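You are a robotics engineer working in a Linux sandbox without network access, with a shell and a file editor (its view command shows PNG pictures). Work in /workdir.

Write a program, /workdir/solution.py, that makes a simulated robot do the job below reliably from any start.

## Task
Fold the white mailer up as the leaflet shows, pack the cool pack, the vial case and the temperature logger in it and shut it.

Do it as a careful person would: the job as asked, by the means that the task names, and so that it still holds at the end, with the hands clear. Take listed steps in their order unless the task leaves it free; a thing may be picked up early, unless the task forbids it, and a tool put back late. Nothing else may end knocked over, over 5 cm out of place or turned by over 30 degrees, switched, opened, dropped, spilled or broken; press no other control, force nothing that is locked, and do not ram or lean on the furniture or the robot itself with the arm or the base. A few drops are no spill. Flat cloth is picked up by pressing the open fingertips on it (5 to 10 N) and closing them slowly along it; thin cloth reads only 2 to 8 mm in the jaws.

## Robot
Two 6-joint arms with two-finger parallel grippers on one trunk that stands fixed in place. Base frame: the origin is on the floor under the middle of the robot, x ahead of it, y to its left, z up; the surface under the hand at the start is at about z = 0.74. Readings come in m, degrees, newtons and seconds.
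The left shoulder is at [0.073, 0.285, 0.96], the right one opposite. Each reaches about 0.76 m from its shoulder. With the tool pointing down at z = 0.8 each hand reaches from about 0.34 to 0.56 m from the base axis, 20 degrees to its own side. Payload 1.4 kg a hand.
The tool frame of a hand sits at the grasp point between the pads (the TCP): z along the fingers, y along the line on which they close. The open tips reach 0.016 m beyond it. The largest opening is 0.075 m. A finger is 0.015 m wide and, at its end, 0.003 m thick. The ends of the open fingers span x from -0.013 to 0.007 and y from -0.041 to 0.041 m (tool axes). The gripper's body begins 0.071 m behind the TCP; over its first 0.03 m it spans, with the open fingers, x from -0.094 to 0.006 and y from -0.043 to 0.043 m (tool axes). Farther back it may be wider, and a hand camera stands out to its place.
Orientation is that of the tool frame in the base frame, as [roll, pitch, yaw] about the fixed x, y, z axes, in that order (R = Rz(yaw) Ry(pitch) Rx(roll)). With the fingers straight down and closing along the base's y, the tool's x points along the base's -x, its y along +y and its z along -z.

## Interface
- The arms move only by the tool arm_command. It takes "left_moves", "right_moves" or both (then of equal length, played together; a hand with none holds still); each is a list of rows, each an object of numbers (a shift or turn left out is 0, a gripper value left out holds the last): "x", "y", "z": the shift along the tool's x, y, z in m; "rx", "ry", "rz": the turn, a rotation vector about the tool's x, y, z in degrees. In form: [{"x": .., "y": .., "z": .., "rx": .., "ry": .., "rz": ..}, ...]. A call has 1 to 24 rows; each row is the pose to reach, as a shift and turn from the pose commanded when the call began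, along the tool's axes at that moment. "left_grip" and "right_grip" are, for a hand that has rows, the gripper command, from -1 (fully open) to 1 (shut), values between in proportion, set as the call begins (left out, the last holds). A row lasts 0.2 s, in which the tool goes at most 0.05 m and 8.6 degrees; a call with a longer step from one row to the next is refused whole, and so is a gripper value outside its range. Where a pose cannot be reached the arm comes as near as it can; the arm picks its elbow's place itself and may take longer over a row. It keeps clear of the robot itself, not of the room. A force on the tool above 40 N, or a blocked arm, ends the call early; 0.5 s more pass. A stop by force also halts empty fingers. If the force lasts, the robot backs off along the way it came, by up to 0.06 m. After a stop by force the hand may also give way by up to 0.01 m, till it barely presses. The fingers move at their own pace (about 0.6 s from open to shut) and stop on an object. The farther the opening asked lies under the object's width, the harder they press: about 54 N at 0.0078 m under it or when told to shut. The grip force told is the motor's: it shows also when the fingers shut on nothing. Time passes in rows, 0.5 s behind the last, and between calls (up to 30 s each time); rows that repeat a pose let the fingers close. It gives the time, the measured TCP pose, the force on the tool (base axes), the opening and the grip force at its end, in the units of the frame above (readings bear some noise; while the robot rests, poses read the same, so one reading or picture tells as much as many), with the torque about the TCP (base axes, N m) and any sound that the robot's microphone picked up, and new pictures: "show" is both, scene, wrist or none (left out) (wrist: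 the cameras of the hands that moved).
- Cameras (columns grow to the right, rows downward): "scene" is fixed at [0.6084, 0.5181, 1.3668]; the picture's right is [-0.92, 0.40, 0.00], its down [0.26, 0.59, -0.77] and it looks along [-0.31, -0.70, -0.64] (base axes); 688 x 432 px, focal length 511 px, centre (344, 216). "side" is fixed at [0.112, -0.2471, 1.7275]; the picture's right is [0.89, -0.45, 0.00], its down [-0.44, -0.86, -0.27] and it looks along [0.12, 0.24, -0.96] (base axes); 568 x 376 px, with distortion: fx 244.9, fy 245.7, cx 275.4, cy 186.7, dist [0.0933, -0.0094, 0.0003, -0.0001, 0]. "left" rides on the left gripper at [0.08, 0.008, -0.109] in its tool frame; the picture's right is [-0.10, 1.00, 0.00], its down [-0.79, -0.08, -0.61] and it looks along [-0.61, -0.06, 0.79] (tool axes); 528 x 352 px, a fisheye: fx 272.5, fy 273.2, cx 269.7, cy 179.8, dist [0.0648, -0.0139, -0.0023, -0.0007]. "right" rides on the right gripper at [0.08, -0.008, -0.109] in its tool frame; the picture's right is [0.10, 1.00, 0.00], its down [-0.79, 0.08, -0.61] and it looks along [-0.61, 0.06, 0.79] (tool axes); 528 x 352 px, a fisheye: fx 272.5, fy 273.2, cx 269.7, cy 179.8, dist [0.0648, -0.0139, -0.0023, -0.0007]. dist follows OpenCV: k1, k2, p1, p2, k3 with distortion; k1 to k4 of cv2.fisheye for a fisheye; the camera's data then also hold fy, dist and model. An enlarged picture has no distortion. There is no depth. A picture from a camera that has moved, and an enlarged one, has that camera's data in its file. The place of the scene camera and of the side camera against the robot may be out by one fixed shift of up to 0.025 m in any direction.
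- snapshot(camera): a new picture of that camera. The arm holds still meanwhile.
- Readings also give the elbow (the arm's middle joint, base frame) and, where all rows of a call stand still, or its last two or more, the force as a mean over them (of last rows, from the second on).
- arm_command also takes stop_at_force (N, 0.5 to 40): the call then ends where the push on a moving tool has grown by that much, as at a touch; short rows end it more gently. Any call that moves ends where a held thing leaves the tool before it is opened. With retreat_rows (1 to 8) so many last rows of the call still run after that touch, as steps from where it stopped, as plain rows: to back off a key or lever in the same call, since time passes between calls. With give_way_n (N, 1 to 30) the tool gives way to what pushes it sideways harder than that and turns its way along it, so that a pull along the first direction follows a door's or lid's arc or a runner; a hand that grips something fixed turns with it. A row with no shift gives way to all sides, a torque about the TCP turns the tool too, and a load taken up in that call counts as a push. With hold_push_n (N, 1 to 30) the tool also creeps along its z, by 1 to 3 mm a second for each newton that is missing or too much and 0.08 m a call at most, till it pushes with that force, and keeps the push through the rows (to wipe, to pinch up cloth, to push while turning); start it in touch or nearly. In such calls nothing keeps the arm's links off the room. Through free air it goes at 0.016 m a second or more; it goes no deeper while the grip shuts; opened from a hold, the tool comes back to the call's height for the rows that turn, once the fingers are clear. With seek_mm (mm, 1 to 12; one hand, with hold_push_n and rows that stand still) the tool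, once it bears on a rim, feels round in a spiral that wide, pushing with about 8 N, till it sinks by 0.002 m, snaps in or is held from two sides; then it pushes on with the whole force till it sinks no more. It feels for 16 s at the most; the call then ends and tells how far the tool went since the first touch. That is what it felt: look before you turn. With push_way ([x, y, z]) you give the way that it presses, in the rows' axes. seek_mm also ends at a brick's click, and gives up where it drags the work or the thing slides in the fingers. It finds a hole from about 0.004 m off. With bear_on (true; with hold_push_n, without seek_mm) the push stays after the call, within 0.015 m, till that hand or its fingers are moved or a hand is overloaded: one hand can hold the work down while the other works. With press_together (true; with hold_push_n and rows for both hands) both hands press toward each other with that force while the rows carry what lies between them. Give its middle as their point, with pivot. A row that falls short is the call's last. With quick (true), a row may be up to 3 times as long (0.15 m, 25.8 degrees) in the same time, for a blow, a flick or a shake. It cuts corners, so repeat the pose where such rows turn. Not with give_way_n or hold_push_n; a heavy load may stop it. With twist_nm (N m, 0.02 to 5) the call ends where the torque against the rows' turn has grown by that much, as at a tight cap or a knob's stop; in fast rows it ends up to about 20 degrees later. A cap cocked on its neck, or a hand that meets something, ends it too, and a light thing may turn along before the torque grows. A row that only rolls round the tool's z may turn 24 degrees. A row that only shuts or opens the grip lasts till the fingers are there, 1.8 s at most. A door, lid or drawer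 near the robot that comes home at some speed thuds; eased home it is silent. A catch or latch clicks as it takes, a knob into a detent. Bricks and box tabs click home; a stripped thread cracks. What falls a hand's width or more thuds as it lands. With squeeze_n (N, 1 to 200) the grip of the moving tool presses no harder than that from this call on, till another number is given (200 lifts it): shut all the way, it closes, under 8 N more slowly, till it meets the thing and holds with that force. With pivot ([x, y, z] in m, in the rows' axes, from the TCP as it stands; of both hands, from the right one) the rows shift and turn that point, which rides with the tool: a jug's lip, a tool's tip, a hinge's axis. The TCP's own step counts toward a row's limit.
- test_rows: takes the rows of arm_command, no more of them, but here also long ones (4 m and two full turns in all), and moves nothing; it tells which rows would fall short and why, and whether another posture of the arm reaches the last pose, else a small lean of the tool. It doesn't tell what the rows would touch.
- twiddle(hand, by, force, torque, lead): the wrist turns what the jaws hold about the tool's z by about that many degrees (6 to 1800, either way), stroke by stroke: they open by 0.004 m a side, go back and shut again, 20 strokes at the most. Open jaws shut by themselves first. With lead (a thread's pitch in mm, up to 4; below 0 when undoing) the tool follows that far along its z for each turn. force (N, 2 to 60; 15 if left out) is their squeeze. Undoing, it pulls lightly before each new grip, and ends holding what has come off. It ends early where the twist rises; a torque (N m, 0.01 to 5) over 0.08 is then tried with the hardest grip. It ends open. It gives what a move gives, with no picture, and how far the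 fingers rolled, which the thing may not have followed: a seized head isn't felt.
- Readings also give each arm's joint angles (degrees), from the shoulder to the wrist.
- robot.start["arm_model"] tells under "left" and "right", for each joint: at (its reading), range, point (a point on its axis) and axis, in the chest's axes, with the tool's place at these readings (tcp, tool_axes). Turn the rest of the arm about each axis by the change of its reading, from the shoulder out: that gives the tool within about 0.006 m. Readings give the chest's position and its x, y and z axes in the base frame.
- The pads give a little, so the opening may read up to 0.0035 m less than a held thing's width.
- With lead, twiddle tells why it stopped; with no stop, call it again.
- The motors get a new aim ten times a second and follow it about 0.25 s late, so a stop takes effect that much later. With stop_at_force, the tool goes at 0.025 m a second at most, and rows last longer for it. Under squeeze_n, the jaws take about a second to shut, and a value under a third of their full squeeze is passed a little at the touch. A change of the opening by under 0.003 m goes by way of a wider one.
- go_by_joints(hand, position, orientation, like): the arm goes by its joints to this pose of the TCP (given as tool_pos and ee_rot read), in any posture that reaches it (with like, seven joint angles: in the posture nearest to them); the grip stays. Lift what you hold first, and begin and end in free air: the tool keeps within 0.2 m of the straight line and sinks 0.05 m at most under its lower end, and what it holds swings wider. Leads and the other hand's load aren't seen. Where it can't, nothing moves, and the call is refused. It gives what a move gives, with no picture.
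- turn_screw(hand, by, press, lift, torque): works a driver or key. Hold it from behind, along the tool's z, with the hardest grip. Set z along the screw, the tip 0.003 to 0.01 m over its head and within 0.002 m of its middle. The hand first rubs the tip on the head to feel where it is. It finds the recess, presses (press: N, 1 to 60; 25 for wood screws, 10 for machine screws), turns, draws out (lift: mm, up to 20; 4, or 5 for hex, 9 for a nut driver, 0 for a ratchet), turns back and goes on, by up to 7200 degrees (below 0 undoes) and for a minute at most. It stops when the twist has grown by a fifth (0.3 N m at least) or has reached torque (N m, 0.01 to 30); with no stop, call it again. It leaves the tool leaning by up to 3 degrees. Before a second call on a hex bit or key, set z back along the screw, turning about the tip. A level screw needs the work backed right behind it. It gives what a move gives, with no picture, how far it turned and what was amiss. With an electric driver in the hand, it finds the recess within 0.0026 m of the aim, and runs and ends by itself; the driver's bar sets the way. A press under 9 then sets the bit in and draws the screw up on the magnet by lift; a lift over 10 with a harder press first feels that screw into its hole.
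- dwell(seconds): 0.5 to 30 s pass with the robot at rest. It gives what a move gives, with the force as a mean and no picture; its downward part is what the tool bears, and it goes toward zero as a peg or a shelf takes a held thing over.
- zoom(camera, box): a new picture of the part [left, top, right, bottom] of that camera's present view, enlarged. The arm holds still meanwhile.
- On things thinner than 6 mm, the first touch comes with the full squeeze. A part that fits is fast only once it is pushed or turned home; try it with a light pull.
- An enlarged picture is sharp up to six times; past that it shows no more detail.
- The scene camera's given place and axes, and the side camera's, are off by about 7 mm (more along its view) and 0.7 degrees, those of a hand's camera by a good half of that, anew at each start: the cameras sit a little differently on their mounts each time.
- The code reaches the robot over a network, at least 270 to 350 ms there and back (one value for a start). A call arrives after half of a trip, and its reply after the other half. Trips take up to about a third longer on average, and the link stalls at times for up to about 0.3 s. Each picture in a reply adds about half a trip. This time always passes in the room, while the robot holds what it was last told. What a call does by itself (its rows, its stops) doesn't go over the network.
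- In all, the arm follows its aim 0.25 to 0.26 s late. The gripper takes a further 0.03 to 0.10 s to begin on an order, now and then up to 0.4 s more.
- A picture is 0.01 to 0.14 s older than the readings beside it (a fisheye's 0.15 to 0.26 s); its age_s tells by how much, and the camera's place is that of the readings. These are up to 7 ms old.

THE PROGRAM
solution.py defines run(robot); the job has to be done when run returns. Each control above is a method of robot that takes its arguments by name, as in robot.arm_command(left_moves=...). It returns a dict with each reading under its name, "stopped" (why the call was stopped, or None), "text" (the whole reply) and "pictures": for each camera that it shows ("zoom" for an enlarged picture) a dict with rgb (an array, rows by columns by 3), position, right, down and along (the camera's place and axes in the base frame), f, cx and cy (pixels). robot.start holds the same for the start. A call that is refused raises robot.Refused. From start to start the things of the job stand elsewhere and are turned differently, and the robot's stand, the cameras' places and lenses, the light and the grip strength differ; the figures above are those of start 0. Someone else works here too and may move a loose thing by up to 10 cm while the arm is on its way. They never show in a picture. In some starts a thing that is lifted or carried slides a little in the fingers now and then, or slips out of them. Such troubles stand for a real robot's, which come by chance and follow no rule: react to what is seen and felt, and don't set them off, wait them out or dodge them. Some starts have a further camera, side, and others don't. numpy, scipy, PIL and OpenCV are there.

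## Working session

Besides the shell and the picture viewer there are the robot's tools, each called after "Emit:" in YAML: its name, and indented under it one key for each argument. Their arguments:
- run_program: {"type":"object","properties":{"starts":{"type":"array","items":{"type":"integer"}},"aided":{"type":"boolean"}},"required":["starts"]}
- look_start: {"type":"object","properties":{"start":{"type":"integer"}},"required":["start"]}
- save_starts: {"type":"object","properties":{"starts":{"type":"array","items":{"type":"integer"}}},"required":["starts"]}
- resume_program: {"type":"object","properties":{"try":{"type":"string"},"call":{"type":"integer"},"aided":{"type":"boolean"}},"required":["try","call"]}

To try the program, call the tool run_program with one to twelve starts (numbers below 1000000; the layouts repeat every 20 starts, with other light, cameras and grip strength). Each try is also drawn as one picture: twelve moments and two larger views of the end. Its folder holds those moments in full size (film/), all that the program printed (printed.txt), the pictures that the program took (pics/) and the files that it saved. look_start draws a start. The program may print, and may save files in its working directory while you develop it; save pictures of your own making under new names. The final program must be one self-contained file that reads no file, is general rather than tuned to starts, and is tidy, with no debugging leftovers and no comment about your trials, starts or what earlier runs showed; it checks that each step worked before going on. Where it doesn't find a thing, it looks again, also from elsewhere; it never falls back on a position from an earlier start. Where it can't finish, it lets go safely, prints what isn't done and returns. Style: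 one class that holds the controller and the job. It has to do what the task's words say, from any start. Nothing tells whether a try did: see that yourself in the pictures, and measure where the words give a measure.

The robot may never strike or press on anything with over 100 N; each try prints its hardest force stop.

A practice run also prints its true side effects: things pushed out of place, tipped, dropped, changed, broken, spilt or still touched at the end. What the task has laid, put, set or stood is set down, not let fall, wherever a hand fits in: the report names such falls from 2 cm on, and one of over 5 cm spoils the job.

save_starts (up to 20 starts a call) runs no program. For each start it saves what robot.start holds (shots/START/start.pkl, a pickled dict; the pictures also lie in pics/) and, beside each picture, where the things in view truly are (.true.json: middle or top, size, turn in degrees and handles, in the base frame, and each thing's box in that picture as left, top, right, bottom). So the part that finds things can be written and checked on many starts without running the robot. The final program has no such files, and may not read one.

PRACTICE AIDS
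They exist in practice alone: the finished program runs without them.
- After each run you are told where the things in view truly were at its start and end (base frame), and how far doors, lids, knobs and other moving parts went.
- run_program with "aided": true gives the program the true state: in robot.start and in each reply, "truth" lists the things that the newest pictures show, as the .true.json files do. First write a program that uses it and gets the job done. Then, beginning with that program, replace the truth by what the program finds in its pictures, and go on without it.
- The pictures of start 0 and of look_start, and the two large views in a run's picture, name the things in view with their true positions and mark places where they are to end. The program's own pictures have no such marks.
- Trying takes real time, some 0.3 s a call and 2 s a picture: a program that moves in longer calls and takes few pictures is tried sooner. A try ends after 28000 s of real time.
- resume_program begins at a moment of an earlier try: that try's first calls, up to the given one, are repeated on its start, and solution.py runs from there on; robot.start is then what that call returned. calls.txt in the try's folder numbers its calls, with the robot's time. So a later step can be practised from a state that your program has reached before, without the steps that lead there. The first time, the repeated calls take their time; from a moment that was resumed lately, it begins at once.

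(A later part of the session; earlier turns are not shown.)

```bash
cd /workdir && cat src/a_base.py src/b_course.py
```

```text
"""Folds a flat mailer box, packs three things in it and shuts it.

Lengths are in mm, forces in N, angles in degrees (joint angles in radians). The mailer's frame has its
origin in the middle of the base, with u toward the lid, v to the left and w up.

Both arms are calibrated against the flat blank with their own cameras. A model of the hinged card is
fitted to new pictures before and after each step. Pushes come from the softness of the joints: the
command is laid beyond the contact by as much as gives the wanted force.
"""
import itertools
from collections import namedtuple
from types import SimpleNamespace

import cv2
import numpy as np
from scipy.optimize import least_squares
from scipy.spatial.transform import Rotation

HANDS = ("left", "right")
SIDE = {"left": 1, "right": -1}
OTHER = {"left": "right", "right": "left"}
WALLS = ("back", "front")
U, V, UP = np.eye(3)
TABLE = 740.0  # the calibration puts the table top at this height
OPEN = 75.0
FINGERTIP = np.array([-1, 0, 16.0])  # the middle of the shut fingers' end, in tool axes

JOINTS = [0, 1, 3, 4, 5, 6]  # the third reading is no joint
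STIFFNESS = np.array([80, 80, 80, 10, 10, 10]) * 1000.0  # N mm per radian
FLEX = np.array([0.03, 0.03, 0.03, 0.13, 0.13, 0.13])  # share of a joint's give that its reading misses
DROOP = np.array([0, 12, 12, 85, 60, 0]) * 1e-6  # unread bend under the hand's weight, per mm of lever
# Spread of an arm's errors: joint zeros, shift and turn of its base, shift and turn of its camera, droop.
ARM_SPREAD = np.r_[[0.01] * 3, [0.04] * 3, [3] * 3, [0.006] * 3, 3, 3, 6, [0.007] * 3, 0.3]

Way = namedtuple("Way", "pose force point")  # tool pose, push, and the tool's point that pushes
Panel = namedtuple("Panel", "parent hinge outward outline")


# ---------------------------------------------------------------- geometry

def cos(angle):
    return np.cos(np.radians(angle))


def sin(angle):
    return np.sin(np.radians(angle))


def ray(angle):
    return np.array([cos(angle), sin(angle)])


def unit(vector):
    return np.asarray(vector, float) / np.linalg.norm(vector)


def turn(axis, radians):
    k = np.array([[0, -axis[2], axis[1]], [axis[2], 0, -axis[0]], [-axis[1], axis[0], 0]])
    return np.eye(3) + np.sin(radians) * k + (1 - np.cos(radians)) * k @ k


def rotvec(rotation):
    return Rotation.from_matrix(rotation).as_rotvec()


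def pose(position, rotation=np.eye(3)):
    result = np.eye(4)
    result[:3, :3], result[:3, 3] = rotation, position
    return result


def small_pose(six):
    return pose(six[:3], Rotation.from_rotvec(six[3:]).as_matrix())


def on_table(place):
    """The pose of a thing at (x, y, yaw)."""
    return pose((place[0], place[1], TABLE), turn(UP, np.radians(place[2])))


def apply(frame, points):
    return np.asarray(points, float) @ frame[:3, :3].T + frame[:3, 3]


def unapply(frame, points):
    return (np.asarray(points, float) - frame[:3, 3]) @ frame[:3, :3]


def axes(z, x):
    """The orientation with this z axis and with its x axis as near to x as can be."""
    z = unit(z)
    x = unit(x - z * (z @ x))
    return np.stack([x, np.cross(z, x), z], 1)


def tilt(front=0.0, out=0.0):
    """The direction of fingers whose hand leans toward the robot and to its own side."""
    return np.array([np.tan(np.radians(front)), -np.tan(np.radians(out)), -1.0])


def apart(a, b):
    """Distance and angle between two poses."""
    return np.linalg.norm(a[:3, 3] - b[:3, 3]), np.degrees(np.linalg.norm(rotvec(a[:3, :3].T @ b[:3, :3])))


def between(a, b, share):
    rotation = Rotation.from_rotvec(share * rotvec(a.pose[:3, :3].T @ b.pose[:3, :3])).as_matrix()
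    position, force, point = (p + (q - p) * share for p, q in
                              ((a.pose[:3, 3], b.pose[:3, 3]), (a.force, b.force), (a.point, b.point)))
    return Way(pose(position, a.pose[:3, :3] @ rotation), force, point)


def grid(*ranges):
    return np.stack(np.meshgrid(*ranges, indexing="ij"), -1).reshape(-1, len(ranges))


# ---------------------------------------------------------------- arms

def make_arm(start, hand):
    model = start["arm_model"][hand]
    chest = 1000 * np.array([0, 0, start["chest position"][2]])
    arm = SimpleNamespace(
        zero=np.radians(model["at"])[JOINTS], limits=np.radians(model["range"])[JOINTS],
        points=1000 * np.array(model["point"])[JOINTS] + chest, axes=[unit(model["axis"][j]) for j in JOINTS],
        tool=pose(1000 * np.array(model["tcp"]) + chest, axes(model["tool_axes"][2], model["tool_axes"][0])),
        errors=np.zeros(len(ARM_SPREAD)), width=OPEN)
    arm.sent = arm.joints = read_joints(start, hand)
    picture = start["pictures"][hand]
    camera = pose(1000 * np.array(picture["position"]), axes(picture["along"], picture["right"]))
    arm.mount = np.linalg.inv(chain(arm, arm.joints)[0]) @ camera
    arm.way = Way(tool_pose(arm, arm.joints), np.zeros(3), np.zeros(3))
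    return arm


def read_joints(reply, hand):
    return np.radians(reply[hand + "_joint angles"])[JOINTS]


def chain(arm, joints):
    """The tool pose by the robot's own model, and a point and the direction of each joint axis."""
    frame, points, directions = np.eye(4), [], []
    for point, axis, angle in zip(arm.points, arm.axes, joints - arm.zero):
        points.append(apply(frame, point))
        directions.append(frame[:3, :3] @ axis)
        rotation = turn(axis, angle)
        frame = frame @ pose(point - rotation @ point, rotation)
    return frame @ arm.tool, np.array(points), np.array(directions)


def levers(arm, joints, point):
    """How a point of the tool moves for each joint, per radian."""
    tool, points, directions = chain(arm, joints)
    return np.cross(directions, apply(tool, point) - points)


def unread(arm, joints):
    """What the joints are truly turned by beyond their readings."""
    return arm.errors[:6] - (1 + arm.errors[18]) * DROOP * levers(arm, joints, (-40, 0, -110))[:, 2]


def tool_pose(arm, joints):
    return small_pose(arm.errors[6:12]) @ chain(arm, joints + unread(arm, joints))[0]


def camera_mount(arm):
    return arm.mount @ small_pose(arm.errors[12:18])


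def solve_joints(arm, goal, seed):
    """The readings at which the tool truly has this pose, and by how much they miss it."""
    goal = np.linalg.inv(small_pose(arm.errors[6:12])) @ goal
    joints = seed + unread(arm, seed)
    for _ in range(25):
        tool, points, directions = chain(arm, joints)
        miss = np.r_[goal[:3, 3] - tool[:3, 3], 200 * rotvec(goal[:3, :3] @ tool[:3, :3].T)]
        if np.linalg.norm(miss) < 0.02:
            break
        jacobian = np.vstack([np.cross(directions, tool[:3, 3] - points).T, 200 * directions.T])
        step = np.linalg.solve(jacobian.T @ jacobian + 10 * np.eye(6), jacobian.T @ miss)
        joints = joints + step * min(1, 0.3 / np.abs(step).max())
        joints[2] = max(joints[2], 0.5)  # keeps the elbow bent
    return joints - unread(arm, joints - arm.errors[:6]), np.linalg.norm(miss)


def spare_turn(arm, joints):
    """How far the joints are from the nearest of their limits."""
    return np.degrees(min((joints - arm.limits[:, 0]).min(), (arm.limits[:, 1] - joints).min()))


def finger_points():
    """Points on the shut fingers, in tool axes from their tip."""
    points = []
    for back in np.arange(0, 70, 2.0):
        thick = np.interp(back, [0, 28, 68], [3, 7, 24])
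        for x in np.linspace(np.interp(back, [0, 50, 60, 70], [-7, -52, -69, -94]), 6, 12):
            points += [(x, thick, -back), (x, -thick, -back)]
    return np.array(points)


FINGERS = finger_points()
# Balls round the hand in tool axes: the rail's corners, the camera and the wrist.
HAND_BALLS = np.array([(x, y, z, 0) for x in (-95, 6) for y in (-43, 43) for z in (-54, -84)]
                      + [(89, 0, -121, 24), (-44, 0, -115, 32), (-44, 0, -170, 32)], float)
PLATFORM = np.array([(-140, -430, 800), (150, 430, 855)])  # the corners of the plate that carries the arms


# ---------------------------------------------------------------- the mailer's shape

def mailer_panels():
    """The panels of the flat blank; each hangs on its parent by a crease through `hinge`."""
    def mirrored(half):
        return np.vstack([half, (np.array(half) * [1, -1])[::-1]])

    notch = [(-110, 0) + 10.5 * ray(a) for a in (15, 45, 70, 90)]
    corner = [(241, 56) + 22 * ray(a) for a in (90, 67.5, 45, 22.5, 0)]
    ear = np.array([(108.5, 90), (107, 113), (93, 138), (59, 138), (55, 134.5), (55, 90)])
    wing = [(113.5, 82.3), (114.5, 90), (119, 100), (127, 110), (138, 120), (155.5, 132.5), (186.5, 132.5),
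            (204, 82.3)]
    panels = {
        "base": Panel(None, None, None, mirrored([(-51.5, 93.4), (51.5, 93.4)])),
        "front": Panel("base", -51.5 * U, -U, mirrored(notch + [(-110, 91), (-51.5, 91)])),
        "back": Panel("base", 51.5 * U, U, mirrored([(51.5, 91), (110.4, 91)])),
        "lid": Panel("back", 110.4 * U, U, mirrored([(110.4, 82.3), (210, 82.3)])),
        "tuck": Panel("lid", 210 * U, U, mirrored([(210, 78)] + corner))}
    for hand, side in SIDE.items():
        for name, parent, hinge, outline in (
                ("front ear", "front", 90, ear * [-1, 1]),
                ("back ear", "back", 90, ear),
                ("wing", "lid", 82.3, wing),
                ("wall", "base", 93.4, [(-52.7, 93.4), (-52.7, 152.4), (52.7, 152.4), (52.7, 93.4)]),
                ("top", hand + " wall", 152.4, [(-48.3, 152.4), (-48.3, 159), (48.3, 159), (48.3, 152.4)]),
                ("inner", hand + " top", 159, [(-48, 159), (-45.7, 216.5), (-10, 216.5), (-8, 219.5), (8, 219.5),
                                               (10, 216.5), (45.7, 216.5), (48, 159)])):
            panels[f"{hand} {name}"] = Panel(parent, hinge * side * V, side * V, np.array(outline) * [1, side])
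    return panels


PANELS = mailer_panels()
HINGES = list(PANELS)[1:]


def panel_raster():
    raster = np.zeros((600, 600), np.uint8)
    for number, panel in enumerate(PANELS.values()):
        cv2.fillPoly(raster, [np.round(16 * (panel.outline + 300)).astype(np.int32)], number + 1, shift=4)
    return raster.astype(int) - 1


RASTER = panel_raster()


def panel_at(flat):
    """The number of the panel at these points of the flat blank, or -1."""
    cell = np.clip(np.round(flat[..., :2] + 300), 0, 599).astype(int)
    return RASTER[cell[..., 1], cell[..., 0]]


def rim_samples():
    """Points along all edges of the panels: panel, place, outward normal and whether the card is cut there."""
    numbers, points, normals = [], [], []
    for number, panel in enumerate(PANELS.values()):
        ends = list(zip(panel.outline, np.roll(panel.outline, -1, 0)))
        sense = np.sign(sum(a[0] * b[1] - a[1] * b[0] for a, b in ends))
        for a, b in ends:
            length, along = np.linalg.norm(b - a), unit(b - a)
            for s in np.linspace(3, length - 3, max(2, int(length / 5))) if length > 8 else ():
                numbers.append(number)
                points.append([*(a + s * along), 1.5])
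                normals.append([sense * along[1], -sense * along[0], 0])
    points, normals = np.array(points), np.array(normals)
    return SimpleNamespace(panel=np.array(numbers), point=points, normal=normals,
                           cut=panel_at(points + 1.8 * normals) < 0)


RIM = rim_samples()


def panel_frames(angles):
    """For each panel, what takes its points from the flat blank to the folded mailer."""
    frames = {"base": np.eye(4)}
    for name in HINGES:
        parent, hinge, outward, _ = PANELS[name]
        rotation, hinge = turn((outward[1], -outward[0], 0), np.radians(angles[name])), hinge + 1.5 * UP
        frames[name] = frames[parent] @ pose(hinge - rotation @ hinge, rotation)
    return np.array(list(frames.values()))


def folded(frames, numbers, flat):
    return np.einsum("nij,nj->ni", frames[numbers, :3, :3], flat) + frames[numbers, :3, 3]


def first_hit(frames, eye, points):
    """The share of the way from the eye to each point at which the card is met (inf where it isn't)."""
    start = (eye - frames[:, None, :3, 3]) @ frames[:, :3, :3]
    step = (points - eye) @ frames[:, :3, :3]
    share = (1.5 - start[..., 2]) / (step[..., 2] + 1e-9)
    met = panel_at(start[..., :2] + share[..., None] * step[..., :2]) == np.arange(len(frames))[:, None]
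    return np.where(met & (share > 0), share, np.inf).min(0)


# ---------------------------------------------------------------- the courses of the folds

# A flap is pushed round a point of its crease, from `flat` through `raised`, by fingers whose x axis is near x.
# They touch it within its length and under its top, begin with `force` and end within `slack` of the goal. They
# follow a slip along the flap beyond `slip`. A row of the course gives for an angle the fingertips' distance from
# the crease, the hand's lean (as for tilt), the hardest push, a push toward the crease, and the next stride.
Fold = namedtuple("Fold", "crease flat raised x length top force slack slip course")
FRONT_WALL = Fold(np.array([-51.5, 28, 1.5]), -U, UP, V, 59, 99, 4.5, 2, 4,
                  [(20, 57, 30, 18, 8, 1.5, 20), (45, 57, 32, 18, 8, 0, 20), (80, 47, 33, 18, 8, 0, 20),
                   (130, 47, 33, 18, 8, 0, 20), (140, 47, 33, 18, 28, 0, 20)])
BACK_WALL = Fold(np.array([51.5, 50, 1.5]), U, UP, -U, 211, 6, 2, 1.5, 99,
                 [(40, 105, 16, 58, 3, 0.7, 20), (90, 85, 0, 58, 3.5, 0, 18), (105, 70, 0, 58, 5, 0, 15),
                  (130, 52, 3, 26, 8, -0.5, 10), (140, 50, 5, 20, 28, -1.5, 9)])
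BACK_EAR_START = Fold(np.array([51.5, 90, 18]), V, -U, 0.1 * V - U, 48, 48, 1.2, 5, 99,
                      [(30, 37, 0, 54, 4, 0, 35), (100, 37, 18, 54, 4, 0, 35)])
BACK_EAR = Fold(np.array([51.5, 90, 22]), V, -U, V, 48, 48, 1, 3, 99,
                [(35, 37, 22, 45, 3, 0, 35), (100, 37, 30, 33, 3, 0, 35)])
FRONT_EAR = Fold(np.array([-51.5, 90, 16]), V, U, V, 48, 48, 1.2, 3, 99,
                 [(0, 38, 18, 32, 4, 0, 35), (50, 38, 16, 39, 4, 0, 35), (120, 38, 0, 40, 3, 0, 35)])
WING = Fold(None, V, -U, -UP, 50, 999, 2.8, 8, 99, [(0, 39, 0, 68, 5, 0, 22)])
PRY_PUSH = 22.0
PRY_VARIANTS = ((0.42, 3), (0.3, 0), (0.42, 6), (0.18, 0))  # the outer finger's share of the push, and extra squeeze
EAR_ANGLE = 72
WALL_TOP = np.array([93.4, 60.5])  # v and w of an upright side wall's upper crease
# Rolling a side over: the top strip's angle, the finger's distance from it, the hand's lean, the push and the drag.
# A push close to the narrow strip folds that strip; one farther out would fold the inner wall alone.
ROLLING = ((20, 8, 42, 7, 0), (40, 8, 42, 7, 1), (60, 10, 42, 6, 2), (80, 12, 38, 6, 3), (95, 14, 32, 6, 3.5),
           (105, 16, 25, 6, 3.5))
# Where each thing is lowered (v), where it is slid to, and the hand's roll that keeps the fingers off the side wall.
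SLOTS = {"cool pack": (38, 38, 7), "vial case": (-18, -4, 0), "temperature logger": (-52, -52, -8)}
# Shutting the lid: its angle from flat, the tuck flap's angle, the front finger's distance from the flap's crease,
# and whether the rear finger bears on the lid's back. Once the flap is bent enough, the hand turns with the lid.
SHUTTING = ((86, 55, 40, False), (95, 64, 40, False), (105, 73, 40, False), (115, 80, 39, False), (123, 86, 38, False),
            (130, 93, 36, True), (136, 103, 34, True), (141, 111, 32, True), (144, 114, 31.5, True),
            (148, 114, 31.5, True), (152, 114, 31.5, True), (157, 114, 31.5, True))
# Pressing it home with the rear finger: the lid's angle, the hand's lean, the jaws' width and the push.
PRESSING = ((161, 20, 47, 4.5), (166, 11, 55, 4.5), (171, 4, 64, 5), (180, 4, 72, 7), (180, 4, 72, 12))


def course(fold, angle):
    angles, *columns = np.transpose(fold.course)
    return [np.interp(angle, angles, column) for column in columns]


def heading(fold, angle):
    return fold.flat * cos(angle) + fold.raised * sin(angle)


def lid_point(lid, back, distance=99.6):
    """The u and w of a point on the lid, by the lid's and the back wall's angles from flat."""
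    return (51.5, 1.5) + 59 * ray(back) + distance * ray(lid)


def tuck_push(lid, tuck, radius, caged, rest):
    """The front finger's place, the hand's lean, the jaws' width and the push that hold lid and flap at these angles.

    The creases are slack at the angles in `rest`.
    """
    back = np.interp(lid, [86, 95], [85, 90])
    hinge, edge = lid_point(lid, back, 0), lid_point(lid, back)
    outside, width = ray(lid + tuck - 90), 41 if caged else 50
    spot = edge + radius * ray(lid + tuck) + 1.5 * outside
    depth = 1.5 - (spot - hinge) @ ray(lid - 90)
    lean = max(9, lid - 90 - np.degrees(np.arccos(depth / width)) + (0 if caged else 6))
    moments = np.clip([3.3 * (tuck - rest[1]), 12 * (lid - rest[0])], 0, [160, 170])  # N mm
    push = np.linalg.solve([(spot - pivot)[::-1] * (-1, 1) for pivot in (edge, hinge)], moments)
    front = moments[0] / radius
    rear = (moments[1] - front * (radius + 99.6 * cos(tuck))) / ((spot + width * ray(lean) - hinge) @ ray(lid))
    return spot, lean, width, -front * outside - rear * ray(lid - 90) if caged and rear > 0 else push
```

```bash
cd /workdir && cat src/b_vision.py
```

```text
# ---------------------------------------------------------------- pictures

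def make_view(picture, hand, joints, camera):
    """A hand camera's picture with its lens, its pose and the maps that the fits work on."""
    rgb = cv2.GaussianBlur(picture["rgb"].astype(np.float32), (0, 0), 0.7) + 2
    smooth = cv2.GaussianBlur(rgb, (0, 0), 1.0)
    bottom = smooth[int(0.72 * len(rgb)):].reshape(-1, 3)
    fingers = bottom[bottom[:, 1] < np.percentile(bottom[:, 1], 40)].mean(0)  # they are grey
    dark = smooth.max(2) < 0.42 * np.percentile(rgb[..., 1], 90)
    dark = cv2.dilate(cv2.morphologyEx(dark.astype(np.uint8), cv2.MORPH_OPEN, np.ones((7, 7))), np.ones((5, 5)))
    hsv = cv2.cvtColor(np.clip(smooth * fingers.mean() / fingers, 0, 255).astype(np.uint8), cv2.COLOR_RGB2HSV)
    green = np.log(smooth[..., 1] / smooth[..., 0] * fingers[0] / fingers[1])
    card = (dark == 0) * np.clip((0.065 - green) / 0.03, -1, 1)  # card 1, table -1
    dark[:int(0.35 * len(rgb))] = 0  # the fingers don't reach up there
    usable = (dark == 0) & (hsv[..., 1] < 100)
    usable[:3] = usable[-3:] = usable[:, :3] = usable[:, -3:] = False
    return SimpleNamespace(
        hand=hand, joints=joints, camera=camera, rgb=rgb, hsv=hsv, lens=np.r_[picture["dist"][::-1], 1],
        focal=np.array([picture["f"], picture["fy"]]), centre=np.array([picture["cx"], picture["cy"]]),
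        red=rgb[..., 0].copy(), usable=usable.astype(np.float32), card=(usable * card).astype(np.float32))


def project(view, points, camera=None):
    seen = unapply(view.camera if camera is None else camera, points)
    radius = np.hypot(seen[..., 0], seen[..., 1]) + 1e-9
    angle = np.minimum(np.arctan2(radius, seen[..., 2]), 1.35)
    return seen[..., :2] * (angle * np.polyval(view.lens, angle ** 2) / radius)[..., None] * view.focal + view.centre


def sight_lines(view, pixels):
    """The directions of pixels in the camera's axes."""
    flat = (np.asarray(pixels, float) - view.centre) / view.focal
    radius = angle = np.linalg.norm(flat, axis=-1, keepdims=True) + 1e-9
    for _ in range(12):
        angle = radius / np.polyval(view.lens, angle ** 2)
    return np.concatenate([flat / radius * np.sin(angle), np.cos(angle)], -1)


def on_level(view, pixels, height):
    """Where pixels lie on the level at this height over the table."""
    lines = sight_lines(view, pixels) @ view.camera[:3, :3].T
    eye = view.camera[:3, 3]
    return eye + lines * (TABLE + height - eye[2]) / np.minimum(lines[..., 2:], -1e-3)


def sample(image, pixels):
    rows = pixels.astype(np.float32).reshape(-1, pixels.shape[-2], 2)
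    return cv2.remap(image, rows, None, cv2.INTER_LINEAR).reshape(pixels.shape[:-1])


def fingertip_points():
    """The corners of the open fingers that the hand's camera sees as their tips."""
    return np.array([[5.5, side * (OPEN / 2 + 1.5), 15] for side in (-1, 1)])


def find_fingertip(view, guess):
    left, top = int(guess[0]) - 32, int(guess[1]) - 25
    patch = cv2.resize(view.rgb[top:top + 60, left:left + 64, 1], None, fx=4, fy=4, interpolation=cv2.INTER_CUBIC)
    level = (np.percentile(patch[-40:], 15) + np.percentile(patch[:60], 30)) / 2
    for _ in range(2):
        mask = cv2.morphologyEx((patch < level).astype(np.uint8), cv2.MORPH_OPEN,
                                cv2.getStructuringElement(cv2.MORPH_ELLIPSE, (9, 9)))
        labels = cv2.connectedComponents(mask)[1]
        rows, columns = np.nonzero(labels == np.bincount(labels[-1], minlength=2)[1:].argmax() + 1)
        if not len(rows) or not 20 < rows.min() < 210:
            return np.full(2, np.nan)
        row, column = rows.min(), columns[rows < rows.min() + 10].mean()
        near = patch[:, max(0, int(column) - 5):int(column) + 5]
        behind, finger = np.median(near[row - 20:row - 8]), np.median(near[row + 10:row + 24])
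        if behind < 1.6 * finger:
            return np.full(2, np.nan)
        level = (behind + finger) / 2
    return np.array([left + (column + 0.5) / 4 - 0.5, top + row / 4 - 0.5])


# ---------------------------------------------------------------- finding the mailer

def search_mailer(views, place, angles, reach, swing):
    """The place within reach and swing where the shape covers most card and is ringed by most table."""
    frames, probes = panel_frames(angles), []
    for view in views:
        eye = unapply(on_table(place), view.camera[:3, 3])
        inner, outer = (np.vstack([folded(frames, RIM.panel, RIM.point + d * RIM.normal)[k::3]
                                   for k, d in enumerate(depths)]) for depths in ((-4, -12, -25), (4, 10, 20)))
        inner = inner[np.isfinite(first_hit(frames, eye, inner))]
        outer = outer[np.isinf(first_hit(frames, eye, outer))]
        inner, outer = (points[np.linspace(0, len(points) - 1, 150).astype(int)] for points in (inner, outer))
        probes.append(np.vstack([inner, outer]))

    def scores(places):
        total = 0
        for view, points in zip(views, probes):
            c, s = cos(places[:, 2:]), sin(places[:, 2:])
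            world = np.stack([places[:, :1] + c * points[:, 0] - s * points[:, 1],
                              places[:, 1:2] + s * points[:, 0] + c * points[:, 1], 0 * c + points[:, 2] + TABLE], -1)
            total = total + sample(view.card, project(view, world)) @ np.repeat([1, -1], 150) / 300 / len(views)
        return total

    best = np.array([place], float)
    for step, twist in ((20, 9), (7, 3), (2.5, 1)):
        shifts = step * np.arange(-(reach // step), reach // step + 1)
        turns = twist * np.arange(-(swing // twist), swing // twist + 1)
        places = (best[:, None] + grid(shifts, shifts, turns)).reshape(-1, 3)
        score = np.concatenate([scores(part) for part in np.array_split(places, len(places) // 1000 + 1)])
        best, reach, swing = places[np.argsort(-score)[:3]], step, twist
    return best[0], score.max()


def visible_rim(view, camera, place, frames):
    """Which rim samples show as an edge, and where they lie on the face that is turned to the camera."""
    eye = unapply(on_table(place), camera[:3, 3])
    facing = np.sign([unapply(frame, eye)[2] - 1.5 for frame in frames])
    flat = RIM.point + 1.5 * facing[RIM.panel, None] * UP
    hidden = first_hit(frames, eye, folded(frames, RIM.panel, flat)) < 0.992
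    backed = np.isfinite(first_hit(frames, eye, folded(frames, RIM.panel, flat + 4 * RIM.normal)))
    return ~hidden & (RIM.cut | ~backed), flat


def rim_pixels(view, camera, place, frames, numbers, flat):
    return project(view, apply(on_table(place), folded(frames, numbers, flat)), camera)


def measure_rim(view, camera, place, frames, reach):
    """Looks across each visible rim sample for the drop in brightness at the card's edge."""
    shown, flat = visible_rim(view, camera, place, frames)
    here, beyond, along = (rim_pixels(view, camera, place, frames, RIM.panel, flat + step)
                           for step in (0, RIM.normal, np.cross(RIM.normal, UP)))
    normal = (along - here)[:, ::-1] * [1, -1]
    normal /= np.linalg.norm(normal, axis=1, keepdims=True) + 1e-9
    normal *= np.sign(np.sum(normal * (beyond - here), 1))[:, None]
    steps = np.arange(-reach - 1, reach + 1.01, 0.5)
    across = here[:, None] + normal[:, None] * steps[:, None]
    profile = sample(view.red, across)
    drop = (profile[:, :-2] - profile[:, 2:]) / (profile.max(1, keepdims=True) + 1)
    peak = drop[:, 1:-1].argmax(1) + 1
    before, top, after = (drop[np.arange(len(peak)), peak + k] for k in (-1, 0, 1))
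    offset = steps[peak + 1] + 0.5 * np.clip(0.5 * (before - after) / (before - 2 * top + after - 1e-9), -1, 1)
    shown &= sample(view.usable, across).min(1) > 0.5
    return SimpleNamespace(shown=shown, flat=flat, pixel=here + normal * offset[:, None], normal=normal, drop=top)


def fit_mailer(views, place, angles, place_spread, hinge_spread, camera_spread, reaches):
    """Fits the place, the hinges named in hinge_spread and each camera's pose to the card's edges."""
    free = list(hinge_spread)
    first = np.r_[place, [angles[name] for name in free], np.zeros(6 * len(views))]
    scale = np.r_[[place_spread] * 3, list(hinge_spread.values()), np.tile(np.repeat(camera_spread, 3), len(views))]

    def unpack(x):
        bent = {**angles, **dict(zip(free, x[3:]))}
        cameras = [view.camera @ small_pose(six * np.repeat([1, np.pi / 180], 3))
                   for view, six in zip(views, x[3 + len(free):].reshape(-1, 6))]
        return bent, panel_frames(bent), cameras

    def misses(x):
        _, frames, cameras = unpack(x)
        return np.concatenate([
            np.sum((rim_pixels(view, camera, x[:3], frames, RIM.panel, rim.flat) - rim.pixel) * rim.normal, 1)
            for view, camera, rim in zip(views, cameras, rims)])

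    x = first.copy()
    for reach in reaches:
        _, frames, cameras = unpack(x)
        rims = [measure_rim(view, camera, x[:3], frames, reach) for view, camera in zip(views, cameras)]
        shown = np.concatenate([rim.shown for rim in rims])
        trust = shown * np.concatenate([(rim.drop > 0.04) * np.where(RIM.cut, 1, 0.3) for rim in rims])
        miss = misses(x)
        jacobian = np.stack([(misses(x + 0.01 * step) - miss) / 0.01 for step in np.eye(len(x))], 1)
        step = np.zeros(len(x))
        for _ in range(5):
            weight = trust / (1 + ((miss + jacobian @ step) / (0.25 * reach)) ** 2) ** 2
            information = (jacobian.T * weight) @ jacobian + np.diag(scale ** -2.0)
            step = -np.linalg.solve(information, (jacobian.T * weight) @ miss + (x - first) / scale ** 2)
        x += step
    met = (trust > 0) & (np.abs(miss + jacobian @ step) < 1)
    shown, met = (np.bincount(np.tile(RIM.panel, len(views)), mask, len(PANELS)) for mask in (shown, met))
    bent, _, cameras = unpack(x)
    return SimpleNamespace(place=x[:3], angles=bent, cameras=cameras, covariance=np.linalg.inv(information),
                           met=met.sum(), share=met.sum() / max(shown.sum(), 1),
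                           amiss=[name for name, k, n in zip(PANELS, met, shown) if k < 0.45 * n - 2])


def edge_map(view):
    """For each pixel and each of twelve directions, how much speaks for an edge that runs that way."""
    logs = np.log(view.rgb)
    slopes = [np.stack([cv2.Sobel(channel, cv2.CV_32F, *order, scale=1 / 8) for order in ((1, 0), (0, 1))], -1)
              for channel in (logs[..., 0] / 0.035, (logs[..., 1] - logs[..., 0]) / 0.016)]
    maps = []
    for angle in range(0, 180, 15):
        line = np.zeros((7, 7), np.float32)
        columns, rows = np.round(3 + np.outer(ray(angle), np.linspace(-3, 3, 13))).astype(int)
        np.add.at(line, (rows, columns), 1 / 13)
        along, across = (np.hypot(*(cv2.filter2D(slope @ ray(a).astype(np.float32), -1, line) for slope in slopes))
                         for a in (angle, angle + 90))
        strength = np.maximum(across - 2 * along, 0) ** 2
        maps.append((cv2.GaussianBlur(strength / (1 + strength), (0, 0), 0.7) - 0.2) * view.usable)
    return np.stack(maps, -1)


def add_evidence(view, place, near, far):
    """Adds the edge map, and sight lines that meet card (1) or don't (-1), to a view of the mailer."""
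    pixels = grid(*(np.arange(4, size, 7) for size in view.red.shape[::-1]))
    eye, lines = view.camera[:3, 3], sight_lines(view, pixels) @ view.camera[:3, :3].T
    x, y, _ = on_level(view, pixels, 0).T
    labels = view.card[pixels[:, 1], pixels[:, 0]]
    labels = np.where((x > near + 10) & (x < far - 10) & (np.abs(y - place[1]) < 300), labels, np.minimum(labels, 0))
    close = np.linalg.norm(np.cross(lines, apply(on_table(place), (40, 0, 40)) - eye), axis=1) < 280
    kept = close & (np.abs(labels) > 0.3)
    view.edges, view.probes, view.labels = edge_map(view), eye + 100 * lines[kept], labels[kept]


def agreement(views, place, angles):
    """How well the mailer in this shape and place explains the edges and the card in the pictures."""
    frames, box, total = panel_frames(angles), on_table(place), 0
    for view in views:
        shown, flat = visible_rim(view, view.camera, place, frames)
        here, along = (rim_pixels(view, view.camera, place, frames, RIM.panel[shown], (flat + step)[shown])
                       for step in (0, 5 * np.cross(RIM.normal, UP)))
        run = along - here
        directions = np.round(np.degrees(np.arctan2(run[:, 1], run[:, 0])) / 15).astype(int) % 12
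        columns, rows = np.clip(np.round(here), 0, np.array(view.red.shape[::-1]) - 1).astype(int).T
        covered = np.isfinite(first_hit(frames, unapply(box, view.camera[:3, 3]), unapply(box, view.probes)))
        total += view.edges[rows, columns, directions] @ np.linalg.norm(run, axis=1) + 2 * covered @ view.labels
    return total


SCANS = {"back": (-3, 130, 1.6), "lid": (-36, 94, 2), "front": (-3, 130, 3), "tuck": (-20, 110, 4),
         "wall": (-3, 100, 2), "inner": (-4, 130, 3), "ear": (-60, 130, 4), "wing": (-30, 130, 4)}


def scan_hinges(views, place, angles, names):
    """Turns each of these hinges through its range, and leaves it where the pictures agree best."""
    for kind, span in SCANS.items():
        for name in (name for name in HINGES if name in names and name.endswith(kind)):
            trials = [angles] + [{**angles, name: angle} for angle in np.arange(*span)]
            angles = max(trials, key=lambda trial: agreement(views, place, trial) + 8 * (trial is angles))
    return angles


def fit_shape(views, place, angles, changed, fixed):
    """The mailer's place and shape from a guess in which the changed hinges may be far out and others are fixed."""
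    place, _ = search_mailer(views, place, angles, 120, 27)
    doubtful = set(changed)
    for _ in range(3):
        place = fit_mailer(views, place, angles, 10, {}, (1, 0.25), (6, 4, 3)).place
        before, angles = angles, scan_hinges(views, place, angles, doubtful - fixed)
        spread = {name: (4 if name in doubtful else 1.5) for name in HINGES if name not in fixed}
        fit = fit_mailer(views, place, angles, 10, spread, (1, 0.25), (6, 4, 3, 2))
        place, angles = fit.place, fit.angles
        jumped = {name for name in HINGES if abs(angles[name] - before[name]) > 10}
        if not jumped and (doubtful | fixed).issuperset(fit.amiss):
            break
        doubtful |= {*fit.amiss, *(PANELS[name].parent for name in fit.amiss)}
        if jumped:
            place, _ = search_mailer(views, place, angles, 40, 9)
    fit.score = agreement(views, place, angles)
    return fit


# ---------------------------------------------------------------- finding the things to pack

ITEMS = {  # length, width and height; range of hue
    "cool pack": SimpleNamespace(size=np.array([72, 44, 17.0]), hue=(97, 114)),
    "vial case": SimpleNamespace(size=np.array([70, 36, 18.0]), hue=(18, 32)),
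    "temperature logger": SimpleNamespace(size=np.array([58, 28, 16.0]), hue=(5, 16))}
PACKING_LEAN = 30  # keeps the hand clear of the upright lid
COMPASS = ray(np.arange(0, 360, 15.0))


def item_corners(size, place, lift=0.0):
    return apply(on_table(place), grid([-0.5, 0.5], [-0.5, 0.5], [0, 1]) * size + lift * UP)


def colour_patches(view, item):
    """The outlines of the patches that have an item's colour."""
    mask = cv2.inRange(view.hsv, (item.hue[0], 115, 35), (item.hue[1], 255, 255))
    mask = cv2.morphologyEx(mask, cv2.MORPH_CLOSE, np.ones((5, 5)))
    outlines = cv2.findContours(mask, cv2.RETR_EXTERNAL, cv2.CHAIN_APPROX_NONE)[0]
    return [outline[:, 0].astype(float) for outline in outlines if cv2.contourArea(cv2.convexHull(outline)) > 60]


def sight_item(view, item):
    """Fits the item's block to each patch of its colour that is wholly in view."""
    sightings = []
    for outline in colour_patches(view, item):
        centre = on_level(view, outline.mean(0), item.size[2] / 2)
        distance = np.linalg.norm(centre - view.camera[:3, 3])
        edge = np.r_[outline.min(0), view.red.shape[::-1] - outline.max(0)].min()
        if distance > 800 or edge < 3:
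            continue
        extent = (outline @ COMPASS).max(0) + 0.5

        def misses(place):
            return (project(view, item_corners(item.size, place)) @ COMPASS).max(0) - extent

        fit = min((least_squares(misses, [*centre[:2], yaw], max_nfev=20) for yaw in (0, 60, 120)),
                  key=lambda result: result.cost)
        miss = np.sqrt(np.mean(fit.fun ** 2)) * distance / view.focal[0]
        if miss < 4:
            sightings.append(SimpleNamespace(place=fit.x, miss=miss, distance=distance))
    return sightings


def make_grasp(name, yaw, lean=PACKING_LEAN, roll=0, skew=0):
    """The tool's pose against a thing that it holds by its sides, and the widths that go with it."""
    rotation = turn(UP, np.radians(yaw + skew)) @ axes(tilt(lean, roll), -U)
    length, width = ITEMS[name].size[[1, 0] if yaw % 180 else [0, 1]]
    opening = min(OPEN, width + 26 + abs(skew) / 2)
    height = 3 + 6.5 * abs(sin(lean)) + width / 2 * abs(sin(roll))
    return SimpleNamespace(tool=pose(height * UP - rotation @ FINGERTIP, rotation), width=width, opening=opening, yaw=yaw)


def packing_grasps(name):
    return [make_grasp(name, yaw) for yaw in (0, 180)]


def any_grasps(name):
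    """All grasps of a thing, the surest first."""
    yaws = (0, 180, 90, 270) if ITEMS[name].size[0] < OPEN - 12 else (0, 180)
    choices = itertools.product(yaws, (PACKING_LEAN, 15, 0, 42, -12), (0, -7, 7, -14, 14), (0, -12, 12, -24, 24))
    return [make_grasp(name, *choice) for choice in
            sorted(choices, key=lambda c: c[0] % 180 / 60 + abs(c[1] - PACKING_LEAN) / 60 + abs(c[2]) / 8 + abs(c[3]) / 12)]
```

```bash
cd /workdir && cat src/c_control.py
```

```text
# ---------------------------------------------------------------- the controller and the job

WORLD = on_table((0, 0, 0))
WORK_X = 395.0  # both hands reach every fold while the base's middle lies here
MAP_STEP = 5.0
MAP_X, MAP_Y = np.arange(100, 900, MAP_STEP), np.arange(-600, 600, MAP_STEP)
NO_PUSH = np.zeros(3)
LEAFLET_LEAN = 22
HOVER, CARRY = 65.0, 28.0  # heights for looking at a thing and for carrying it over the others
ITEM_SQUEEZE = 20
SLIDE_PUSH = 7.0
# Fingertip places over the table, with the tool's z and x: for an overview, and leaning as the folds do.
SURVEY = (((290, 150, 200), tilt(0, 0), -U),
          ((380, 140, 170), tilt(0, 8), V),
          ((420, 200, 220), tilt(14, 0), -U),
          ((400, 290, 190), tilt(0, -10), -U * 0.3 - V),
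          ((330, 130, 120), tilt(0, 20), V - U))
SEARCH = (((270, 330, 170), tilt(0, 0), -U),
          ((330, 380, 190), tilt(0, -12), -V),
          ((500, 340, 180), tilt(22, 0), -U),
          ((480, 160, 180), tilt(20, 10), V - U))
CLOSE_UPS = (((350, 140, 70), tilt(0, 0), -U),
             ((400, 120, 90), tilt(28, 40), -U),
             ((440, 130, 70), tilt(0, 52), -U),
             ((370, 110, 80), tilt(5, 35), V),
             ((340, 120, 80), tilt(28, 18), V))
# Where the hands' cameras watch the mailer from, what they aim at, and the share of its edges that has to be found.
LOOKOUTS = (((-130, 200, 235), (10, 60, 22), 0.45), ((-185, 150, 250), (10, 50, 40), 0.4),
            ((-70, 270, 270), (15, 50, 30), 0.3))


def distances(shapes):
    """For each spot of the map, how far it is from the hulls of these sets of points."""
    clear = np.ones((len(MAP_X), len(MAP_Y)), np.uint8)
    for shape in shapes:
        cells = np.round((shape[:, [1, 0]] - [MAP_Y[0], MAP_X[0]]) / MAP_STEP).astype(np.int32)
        cv2.fillConvexPoly(clear, cv2.convexHull(cells), 0)
    return MAP_STEP * cv2.distanceTransform(clear, cv2.DIST_L2, 5)


def margin(name, place, area):
    """How far a thing that lies at this place keeps out of an area, given as a map of distances."""
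    cells = (item_corners(ITEMS[name].size, place)[:, :2] - [MAP_X[0], MAP_Y[0]]) / MAP_STEP
    cells = np.clip(np.round(cells).astype(int), 0, np.array(area.shape) - 1)
    return area[cells[:, 0], cells[:, 1]].min()


class Packer:
    """Drives both arms and does the job. A step that fails raises RuntimeError."""

    def __init__(self, robot):
        self.robot = robot
        self.reply = robot.start
        self.arms = {hand: make_arm(robot.start, hand) for hand in HANDS}
        for hand, arm in self.arms.items():
            arm.rest = solve_joints(arm, pose((380, 300 * SIDE[hand], 830), axes(-UP, -U)), arm.joints)[0]
        self.place = np.zeros(3)  # x, y and yaw of the mailer
        self.angles = dict.fromkeys(HINGES, 0.0)
        self.items = {}  # x, y and yaw of each thing that lies on the table
        self.blank_sightings = []  # a list of camera poses for each place in which the flat blank has lain
        self.fingertips = {hand: [] for hand in HANDS}
        self.room, self.near, self.far, self.left = None, -np.inf, np.inf, np.inf  # the free table
        self.packed = set()
        self.adrift = set(HANDS)
        self.load = None  # hand, name and grasp while a thing is carried
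        self.attempt = 0  # how often the present step has been tried

    # ------------------------------------------------------------ moving

    @property
    def box(self):
        return on_table(self.place)

    def way(self, hand, position, z, x, force=NO_PUSH, finger=None, width=0.0, frame=None):
        """A waypoint of the fingertips in the mailer's frame, mirrored so that v > 0 is the hand's own side.

        With finger, it is the pad of the finger on that side that is placed, for jaws open by width.
        """
        frame = self.box if frame is None else frame
        mirror = np.array([1, SIDE[hand], 1])
        rotation = axes(mirror * z, mirror * x)
        across = 0 if finger is None else np.sign(rotation[:, 1] @ (mirror * finger)) * width / 2
        point = FINGERTIP + across * V
        return Way(frame @ pose(mirror * position - rotation @ point, rotation),
                   frame[:3, :3] @ (mirror * force), point)

    def measured(self, hand):
        arm, joints = self.arms[hand], read_joints(self.reply, hand)
        return tool_pose(arm, joints - FLEX * (arm.sent - joints))

    def tip(self, hand, tool=None):
        """Where the last waypoint's point has got to, or lies for this tool pose, in the mirrored mailer frame."""
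        tool = self.measured(hand) if tool is None else tool
        return unapply(self.box, apply(tool, self.arms[hand].way.point)) * [1, SIDE[hand], 1]

    def opening(self, hand):
        return 1000 * self.reply[hand + "_gripper_width"]

    def softness(self, hand, direction):
        """By how many mm the pushing point gives way along a direction for each newton."""
        arm = self.arms[hand]
        direction = self.box[:3, :3] @ (direction * [1, SIDE[hand], 1])
        return np.sum((levers(arm, arm.joints, arm.way.point) @ direction) ** 2 * (1 + FLEX) / STIFFNESS)

    def plan(self, paths, step, twist, hold):
        """Cuts the hands' paths into rows; a row holds waypoint, joints and command of each hand."""
        now, rows = {hand: self.arms[hand].way for hand in paths}, []
        for leg in range(max(map(len, paths.values()))):
            goal, count = {hand: path[min(leg, len(path) - 1)] for hand, path in paths.items()}, 1
            for hand in paths:
                distance, angle = apart(now[hand].pose, goal[hand].pose)
                load = np.linalg.norm(now[hand].force - goal[hand].force)
                count = max(count, int(np.ceil(max((distance + 4 * load) / step, (angle + 1.3 * load) / twist))))
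            rows += [{hand: between(now[hand], goal[hand], (k + 1) / count) for hand in paths} for k in range(count)]
            now = goal
        for hand in paths:
            arm = self.arms[hand]
            joints = arm.joints
            for row in rows:
                way = row[hand]
                joints, miss = solve_joints(arm, way.pose, joints)
                if miss > 8 or spare_turn(arm, joints) < -8:
                    raise RuntimeError(f"the {hand} hand can't reach that far")
                give = levers(arm, joints + arm.errors[:6], way.point) @ way.force * (1 + FLEX) / STIFFNESS
                row[hand] = way, joints, np.clip(joints + give, *(arm.limits + [0.01, -0.01]).T)
        return rows + [rows[-1]] * hold

    def next_rows(self, rows):
        """Takes one call's rows from the list, with more put in where the command would step too far."""
        sent, taken = {hand: self.arms[hand].sent for hand in rows[0]}, []
        while rows and len(taken) < 24:
            row = rows[0]
            steps = [apart(*(chain(self.arms[hand], joints)[0] for joints in (sent[hand], row[hand][2])))
                     for hand in row]
            excess = np.max(np.array(steps) / [48, 8.3])
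            if excess > 1:
                row = {hand: (way, joints, sent[hand] + (goal - sent[hand]) * 0.85 / excess)
                       for hand, (way, joints, goal) in row.items()}
            else:
                rows.pop(0)
            taken.append(row)
            sent = {hand: row[hand][2] for hand in row}
        return taken

    def send(self, rows, options):
        moves = {}
        for hand in rows[0]:
            arm = self.arms[hand]
            origin = np.linalg.inv(chain(arm, arm.sent)[0])
            shifts = [origin @ chain(arm, row[hand][2])[0] for row in rows]
            moves[hand + "_moves"] = [
                dict(zip(("x", "y", "z", "rx", "ry", "rz"),
                         np.r_[shift[:3, 3] / 1000, np.degrees(rotvec(shift[:3, :3]))].tolist())) for shift in shifts]
        self.reply = self.robot.arm_command(**moves, **options)
        for hand, (way, joints, sent) in rows[-1].items():
            self.arms[hand].way, self.arms[hand].joints, self.arms[hand].sent = way, joints, sent

    def play(self, paths, widths=None, step=30, twist=7, hold=0, show=None, **options):
        """Moves the hands along their paths together. The jaws set out for their widths at the start."""
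        rows = self.plan(paths, step, twist, hold)
        for hand, width in (widths or {}).items():
            self.arms[hand].width = width
            options[hand + "_grip"] = float(np.clip(1 - 2 * width / OPEN, -1, 1))
        restarts = 0
        while rows:
            taken = self.next_rows(rows)
            self.send(taken, {**options, "show": show} if show and not rows else options)
            stopped = self.reply["stopped"]
            short = [hand for hand in paths if f"{hand} hand out of reach" in self.reply["text"]]
            for hand in HANDS if stopped else short:
                self.arms[hand].sent = read_joints(self.reply, hand)
                self.adrift.add(hand)
            if stopped and "left the tool" in stopped and not self.load and restarts < 3:
                restarts += 1  # springy card sets this stop off as well
                rows = taken[int(stopped.split("row ")[1].split()[0]) - 1:] + rows
                for hand in set(HANDS) - set(paths):
                    self.play({hand: [self.arms[hand].way]})
            elif stopped or short:
                for hand in HANDS if stopped else short:
                    arm = self.arms[hand]
                    arm.joints, arm.way = arm.sent, Way(self.measured(hand), NO_PUSH, arm.way.point)
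                raise RuntimeError(stopped or f"the {short[0]} hand fell short of its pose")

    def anchor(self):
        """Commands the poses that are read, since a stop leaves the commands that all shifts count from unknown."""
        for hand in HANDS:
            if hand in self.adrift:
                self.arms[hand].sent = read_joints(self.reply, hand)
                self.reply = self.robot.go_by_joints(
                    hand=hand, position=list(self.reply[hand + "_tool_pos"]), orientation=list(self.reply[hand + "_ee_rot"]),
                    like=list(self.reply[hand + "_joint angles"]))
                self.adrift.remove(hand)

    def move(self, hand, *path, width=None, **options):
        self.play({hand: path}, None if width is None else {hand: width}, **options)

    def shifted(self, hand, shift, way=None):
        """The hand's waypoint without its push, shifted in the base frame."""
        way = way or self.arms[hand].way
        return Way(pose(shift) @ way.pose, NO_PUSH, way.point)

    def settle(self, hand, way, along=(1, 1, 1), within=0.7):
        """Goes to a waypoint and makes up for what friction leaves along these axes."""
        self.move(hand, way, hold=1)
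        for _ in range(2):
            miss = (apply(way.pose, way.point) - apply(self.measured(hand), way.point)) * along
            if np.linalg.norm(miss) > within:
                self.move(hand, self.shifted(hand, 0.8 * miss)._replace(force=way.force), hold=1)

    def lifting(self, hand, height):
        return [self.shifted(hand, 0 * UP), self.shifted(hand, height * UP)]

    def home(self, hand):
        return self.way(hand, (-70, 250, 150), -UP, V - U)

    # ------------------------------------------------------------ looking

    def aimed(self, hand, eye, target):
        """The waypoint at which the hand's camera sits at eye and sees the target above the fingers."""
        rotation = axes(np.array(target, float) - eye, -UP) @ turn(V, np.radians(21))
        frame = on_table((*np.clip(self.place[:2], (290, -130), (430, 70)), 0))
        return self.way(hand, eye + rotation @ (-81, 0, 125), rotation[:, 2], rotation[:, 0], frame=frame)

    def view(self, hand):
        arm, joints = self.arms[hand], read_joints(self.reply, hand)
        return make_view(self.reply["pictures"][hand], hand, joints, tool_pose(arm, joints) @ camera_mount(arm))

    def take_views(self, paths):
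        self.play(paths, dict.fromkeys(paths, OPEN), step=45, twist=8, hold=2, show="wrist")
        views = [self.view(hand) for hand in paths]
        self.anchor()
        return views

    def tour(self, stops):
        """Pictures of both hands from each of these fingertip places and leans over the table."""
        return [view for position, z, x in stops for view in
                self.take_views({hand: [self.way(hand, position, z, x, frame=WORLD)] for hand in HANDS})]

    def sight_blank(self, view, place):
        """The camera's pose against the flat blank, with a matrix that weighs an error in that pose."""
        place, _ = search_mailer([view], place, self.angles, 40, 9)
        fit = fit_mailer([view], place, self.angles, 1e-3, {}, (20, 6), (10, 8, 6, 4, 3, 3, 2, 2))
        if fit.met < 50 or fit.share < 0.5:
            return None
        spread = 0.2 * fit.covariance[3:, 3:] + np.diag([0.8] * 3 + [0.17] * 3) ** 2
        return SimpleNamespace(hand=view.hand, joints=view.joints, weight=np.linalg.inv(np.linalg.cholesky(spread)),
                               camera=np.linalg.inv(on_table(place)) @ fit.cameras[0])

    def calibrate(self, views):
        """Fits the errors of both arms, and the blank's place, to all pictures of the flat blank, if it's seen."""
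        sightings = [s for s in (self.sight_blank(view, self.place) for view in views) if s]
        if min(sum(s.hand == hand for s in sightings) for hand in HANDS) < 2:
            return False
        self.blank_sightings.append((self.place, sightings))
        tips = {}
        for view in views:
            guesses = project(view, fingertip_points(), self.arms[view.hand].mount)
            self.fingertips[view.hand].append([find_fingertip(view, guess) for guess in guesses])
            tips[view.hand] = sight_lines(view, np.ma.median(np.ma.masked_invalid(self.fingertips[view.hand]), 0)
                                          .filled(np.nan))
        count = len(ARM_SPREAD)

        def misses(x):
            result = []
            for hand, errors in zip(HANDS, x[:2 * count].reshape(2, -1)):
                self.arms[hand].errors = errors * ARM_SPREAD
                lines = unapply(camera_mount(self.arms[hand]), fingertip_points())
                lines /= np.linalg.norm(lines, axis=1, keepdims=True)
                result += [errors, np.nan_to_num(lines - tips[hand]).ravel() / 0.001]
            for place, (_, group) in zip(x[2 * count:].reshape(-1, 3), self.blank_sightings):
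                for seen in group:
                    arm = self.arms[seen.hand]
                    miss = np.linalg.inv(on_table(place) @ seen.camera) @ tool_pose(arm, seen.joints) @ camera_mount(arm)
                    miss = seen.weight @ np.r_[miss[:3, 3], np.degrees(rotvec(miss[:3, :3]))]
                    result.append(miss / (1 + miss @ miss / 40) ** 0.25)
            return np.concatenate(result)

        first = [self.arms[hand].errors / ARM_SPREAD for hand in HANDS] + [place for place, _ in self.blank_sightings]
        best = least_squares(misses, np.concatenate(first), method="lm", ftol=1e-4).x
        misses(best)
        self.place = best[-3:]
        for view in views:
            view.camera = tool_pose(self.arms[view.hand], view.joints) @ camera_mount(self.arms[view.hand])
        for arm in self.arms.values():
            arm.way = arm.way._replace(pose=tool_pose(arm, arm.joints))
        return True

    def find_items(self, views, names):
        """Takes for each thing the sighting that most views agree on."""
        for name in names:
            sightings = [s for view in views for s in sight_item(view, ITEMS[name]) if s.place[1] < self.left]
            if sightings:
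                weights = np.array([1 / (1 + s.miss ** 2) / s.distance ** 2 for s in sightings])
                places = np.array([s.place for s in sightings])
                agree = np.linalg.norm(places[:, None, :2] - places[:, :2], axis=2) < 25
                self.items[name] = places[np.argmax(agree @ weights + weights)]

    def map_table(self, views):
        """Maps how much free table there is round each spot, and where it ends in front, behind and on the left."""
        cells = grid(MAP_X, MAP_Y, [TABLE]).reshape(len(MAP_X), len(MAP_Y), 3)
        free = np.any([sample(view.card, project(view, cells)) < -0.5 for view in views], 0)
        covered = panel_at(unapply(self.box, cells)) >= 0
        for place in self.items.values():
            covered |= np.linalg.norm(cells[..., :2] - place[:2], axis=2) < 45
        free = (free | cv2.dilate(covered.astype(np.uint8), np.ones((5, 5))).astype(bool)).astype(np.uint8)
        free = cv2.morphologyEx(free, cv2.MORPH_CLOSE, np.ones((3, 3)))
        barred = MAP_X[free[:, np.abs(MAP_Y) < 140].mean(1) < 0.85]
        self.near = barred[barred < self.place[0]].max(initial=MAP_X[0])
        self.far = barred[barred > self.place[0] + 100].min(initial=MAP_X[-1])
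        barred = MAP_Y[free[(MAP_X > max(self.near + 20, 230)) & (MAP_X < self.far - 20)].mean(0) < 0.88]
        self.left = barred[barred > 330].min(initial=MAP_Y[-1])
        free[:, MAP_Y >= self.left - 15] = 0
        self.room = MAP_STEP * cv2.distanceTransform(np.pad(free, 1), cv2.DIST_L2, 5)[1:-1, 1:-1]

    def survey(self):
        """Finds the blank, the things and the free table, and calibrates the arms."""
        self.anchor()
        views = []
        for stops in (SURVEY, SEARCH):
            views += self.tour(stops)
            self.place, _ = search_mailer(views[:4] if stops is SURVEY else views, (400, 0, 0), self.angles, 260, 180)
            if self.calibrate(views):
                break
        else:
            raise RuntimeError("the flat mailer can't be found")
        self.find_items(views, ITEMS)
        self.map_table(views)

    def look(self, expected=None):
        """Finds the mailer's place and shape. The expected angles are tried beside those last seen."""
        views, expected = [], expected or {}
        for eye, target, share in LOOKOUTS:
            views += self.take_views({hand: [self.aimed(hand, eye, target)] for hand in HANDS})
            fit = self.fit_state(views, expected)
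            if fit.share > share:
                self.place, self.angles = fit.place, fit.angles
                for hand, wall in itertools.product(filter(self.is_locked, HANDS), WALLS):
                    self.angles[f"{hand} {wall} ear"] = 90.0  # hidden inside the wall
                self.packed |= {name for name, item in ITEMS.items() if any(self.is_inside(view, item) for view in views)}
                return
            expected = {**self.angles, **expected}
        raise RuntimeError("the mailer's shape can't be made out")

    def is_inside(self, view, item):
        """Whether the picture shows a thing between the finished side walls."""
        outlines = [unapply(self.box, on_level(view, outline, 3 + item.size[2]))[:, :2].astype(np.float32)
                    for outline in colour_patches(view, item)]
        return all(map(self.is_locked, HANDS)) and any(
            (np.abs(outline).max(0) < (62, 92)).all() and cv2.contourArea(cv2.convexHull(outline)) > 400
            for outline in outlines)

    def fit_state(self, views, expected):
        for view in views[-2:]:
            add_evidence(view, self.place, self.near, self.far)
        guesses = [self.angles, {**self.angles, **expected}]
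        if all(abs(self.angles[name] - angle) < 20 for name, angle in expected.items()):
            guesses.pop()
        fixed = {f"{hand} {part}" for hand in filter(self.is_locked, HANDS)
                 for part in ("front ear", "back ear", "top", "inner")}
        return max((fit_shape(views, self.place, guess, expected, fixed) for guess in guesses),
                   key=lambda fit: fit.score)
```

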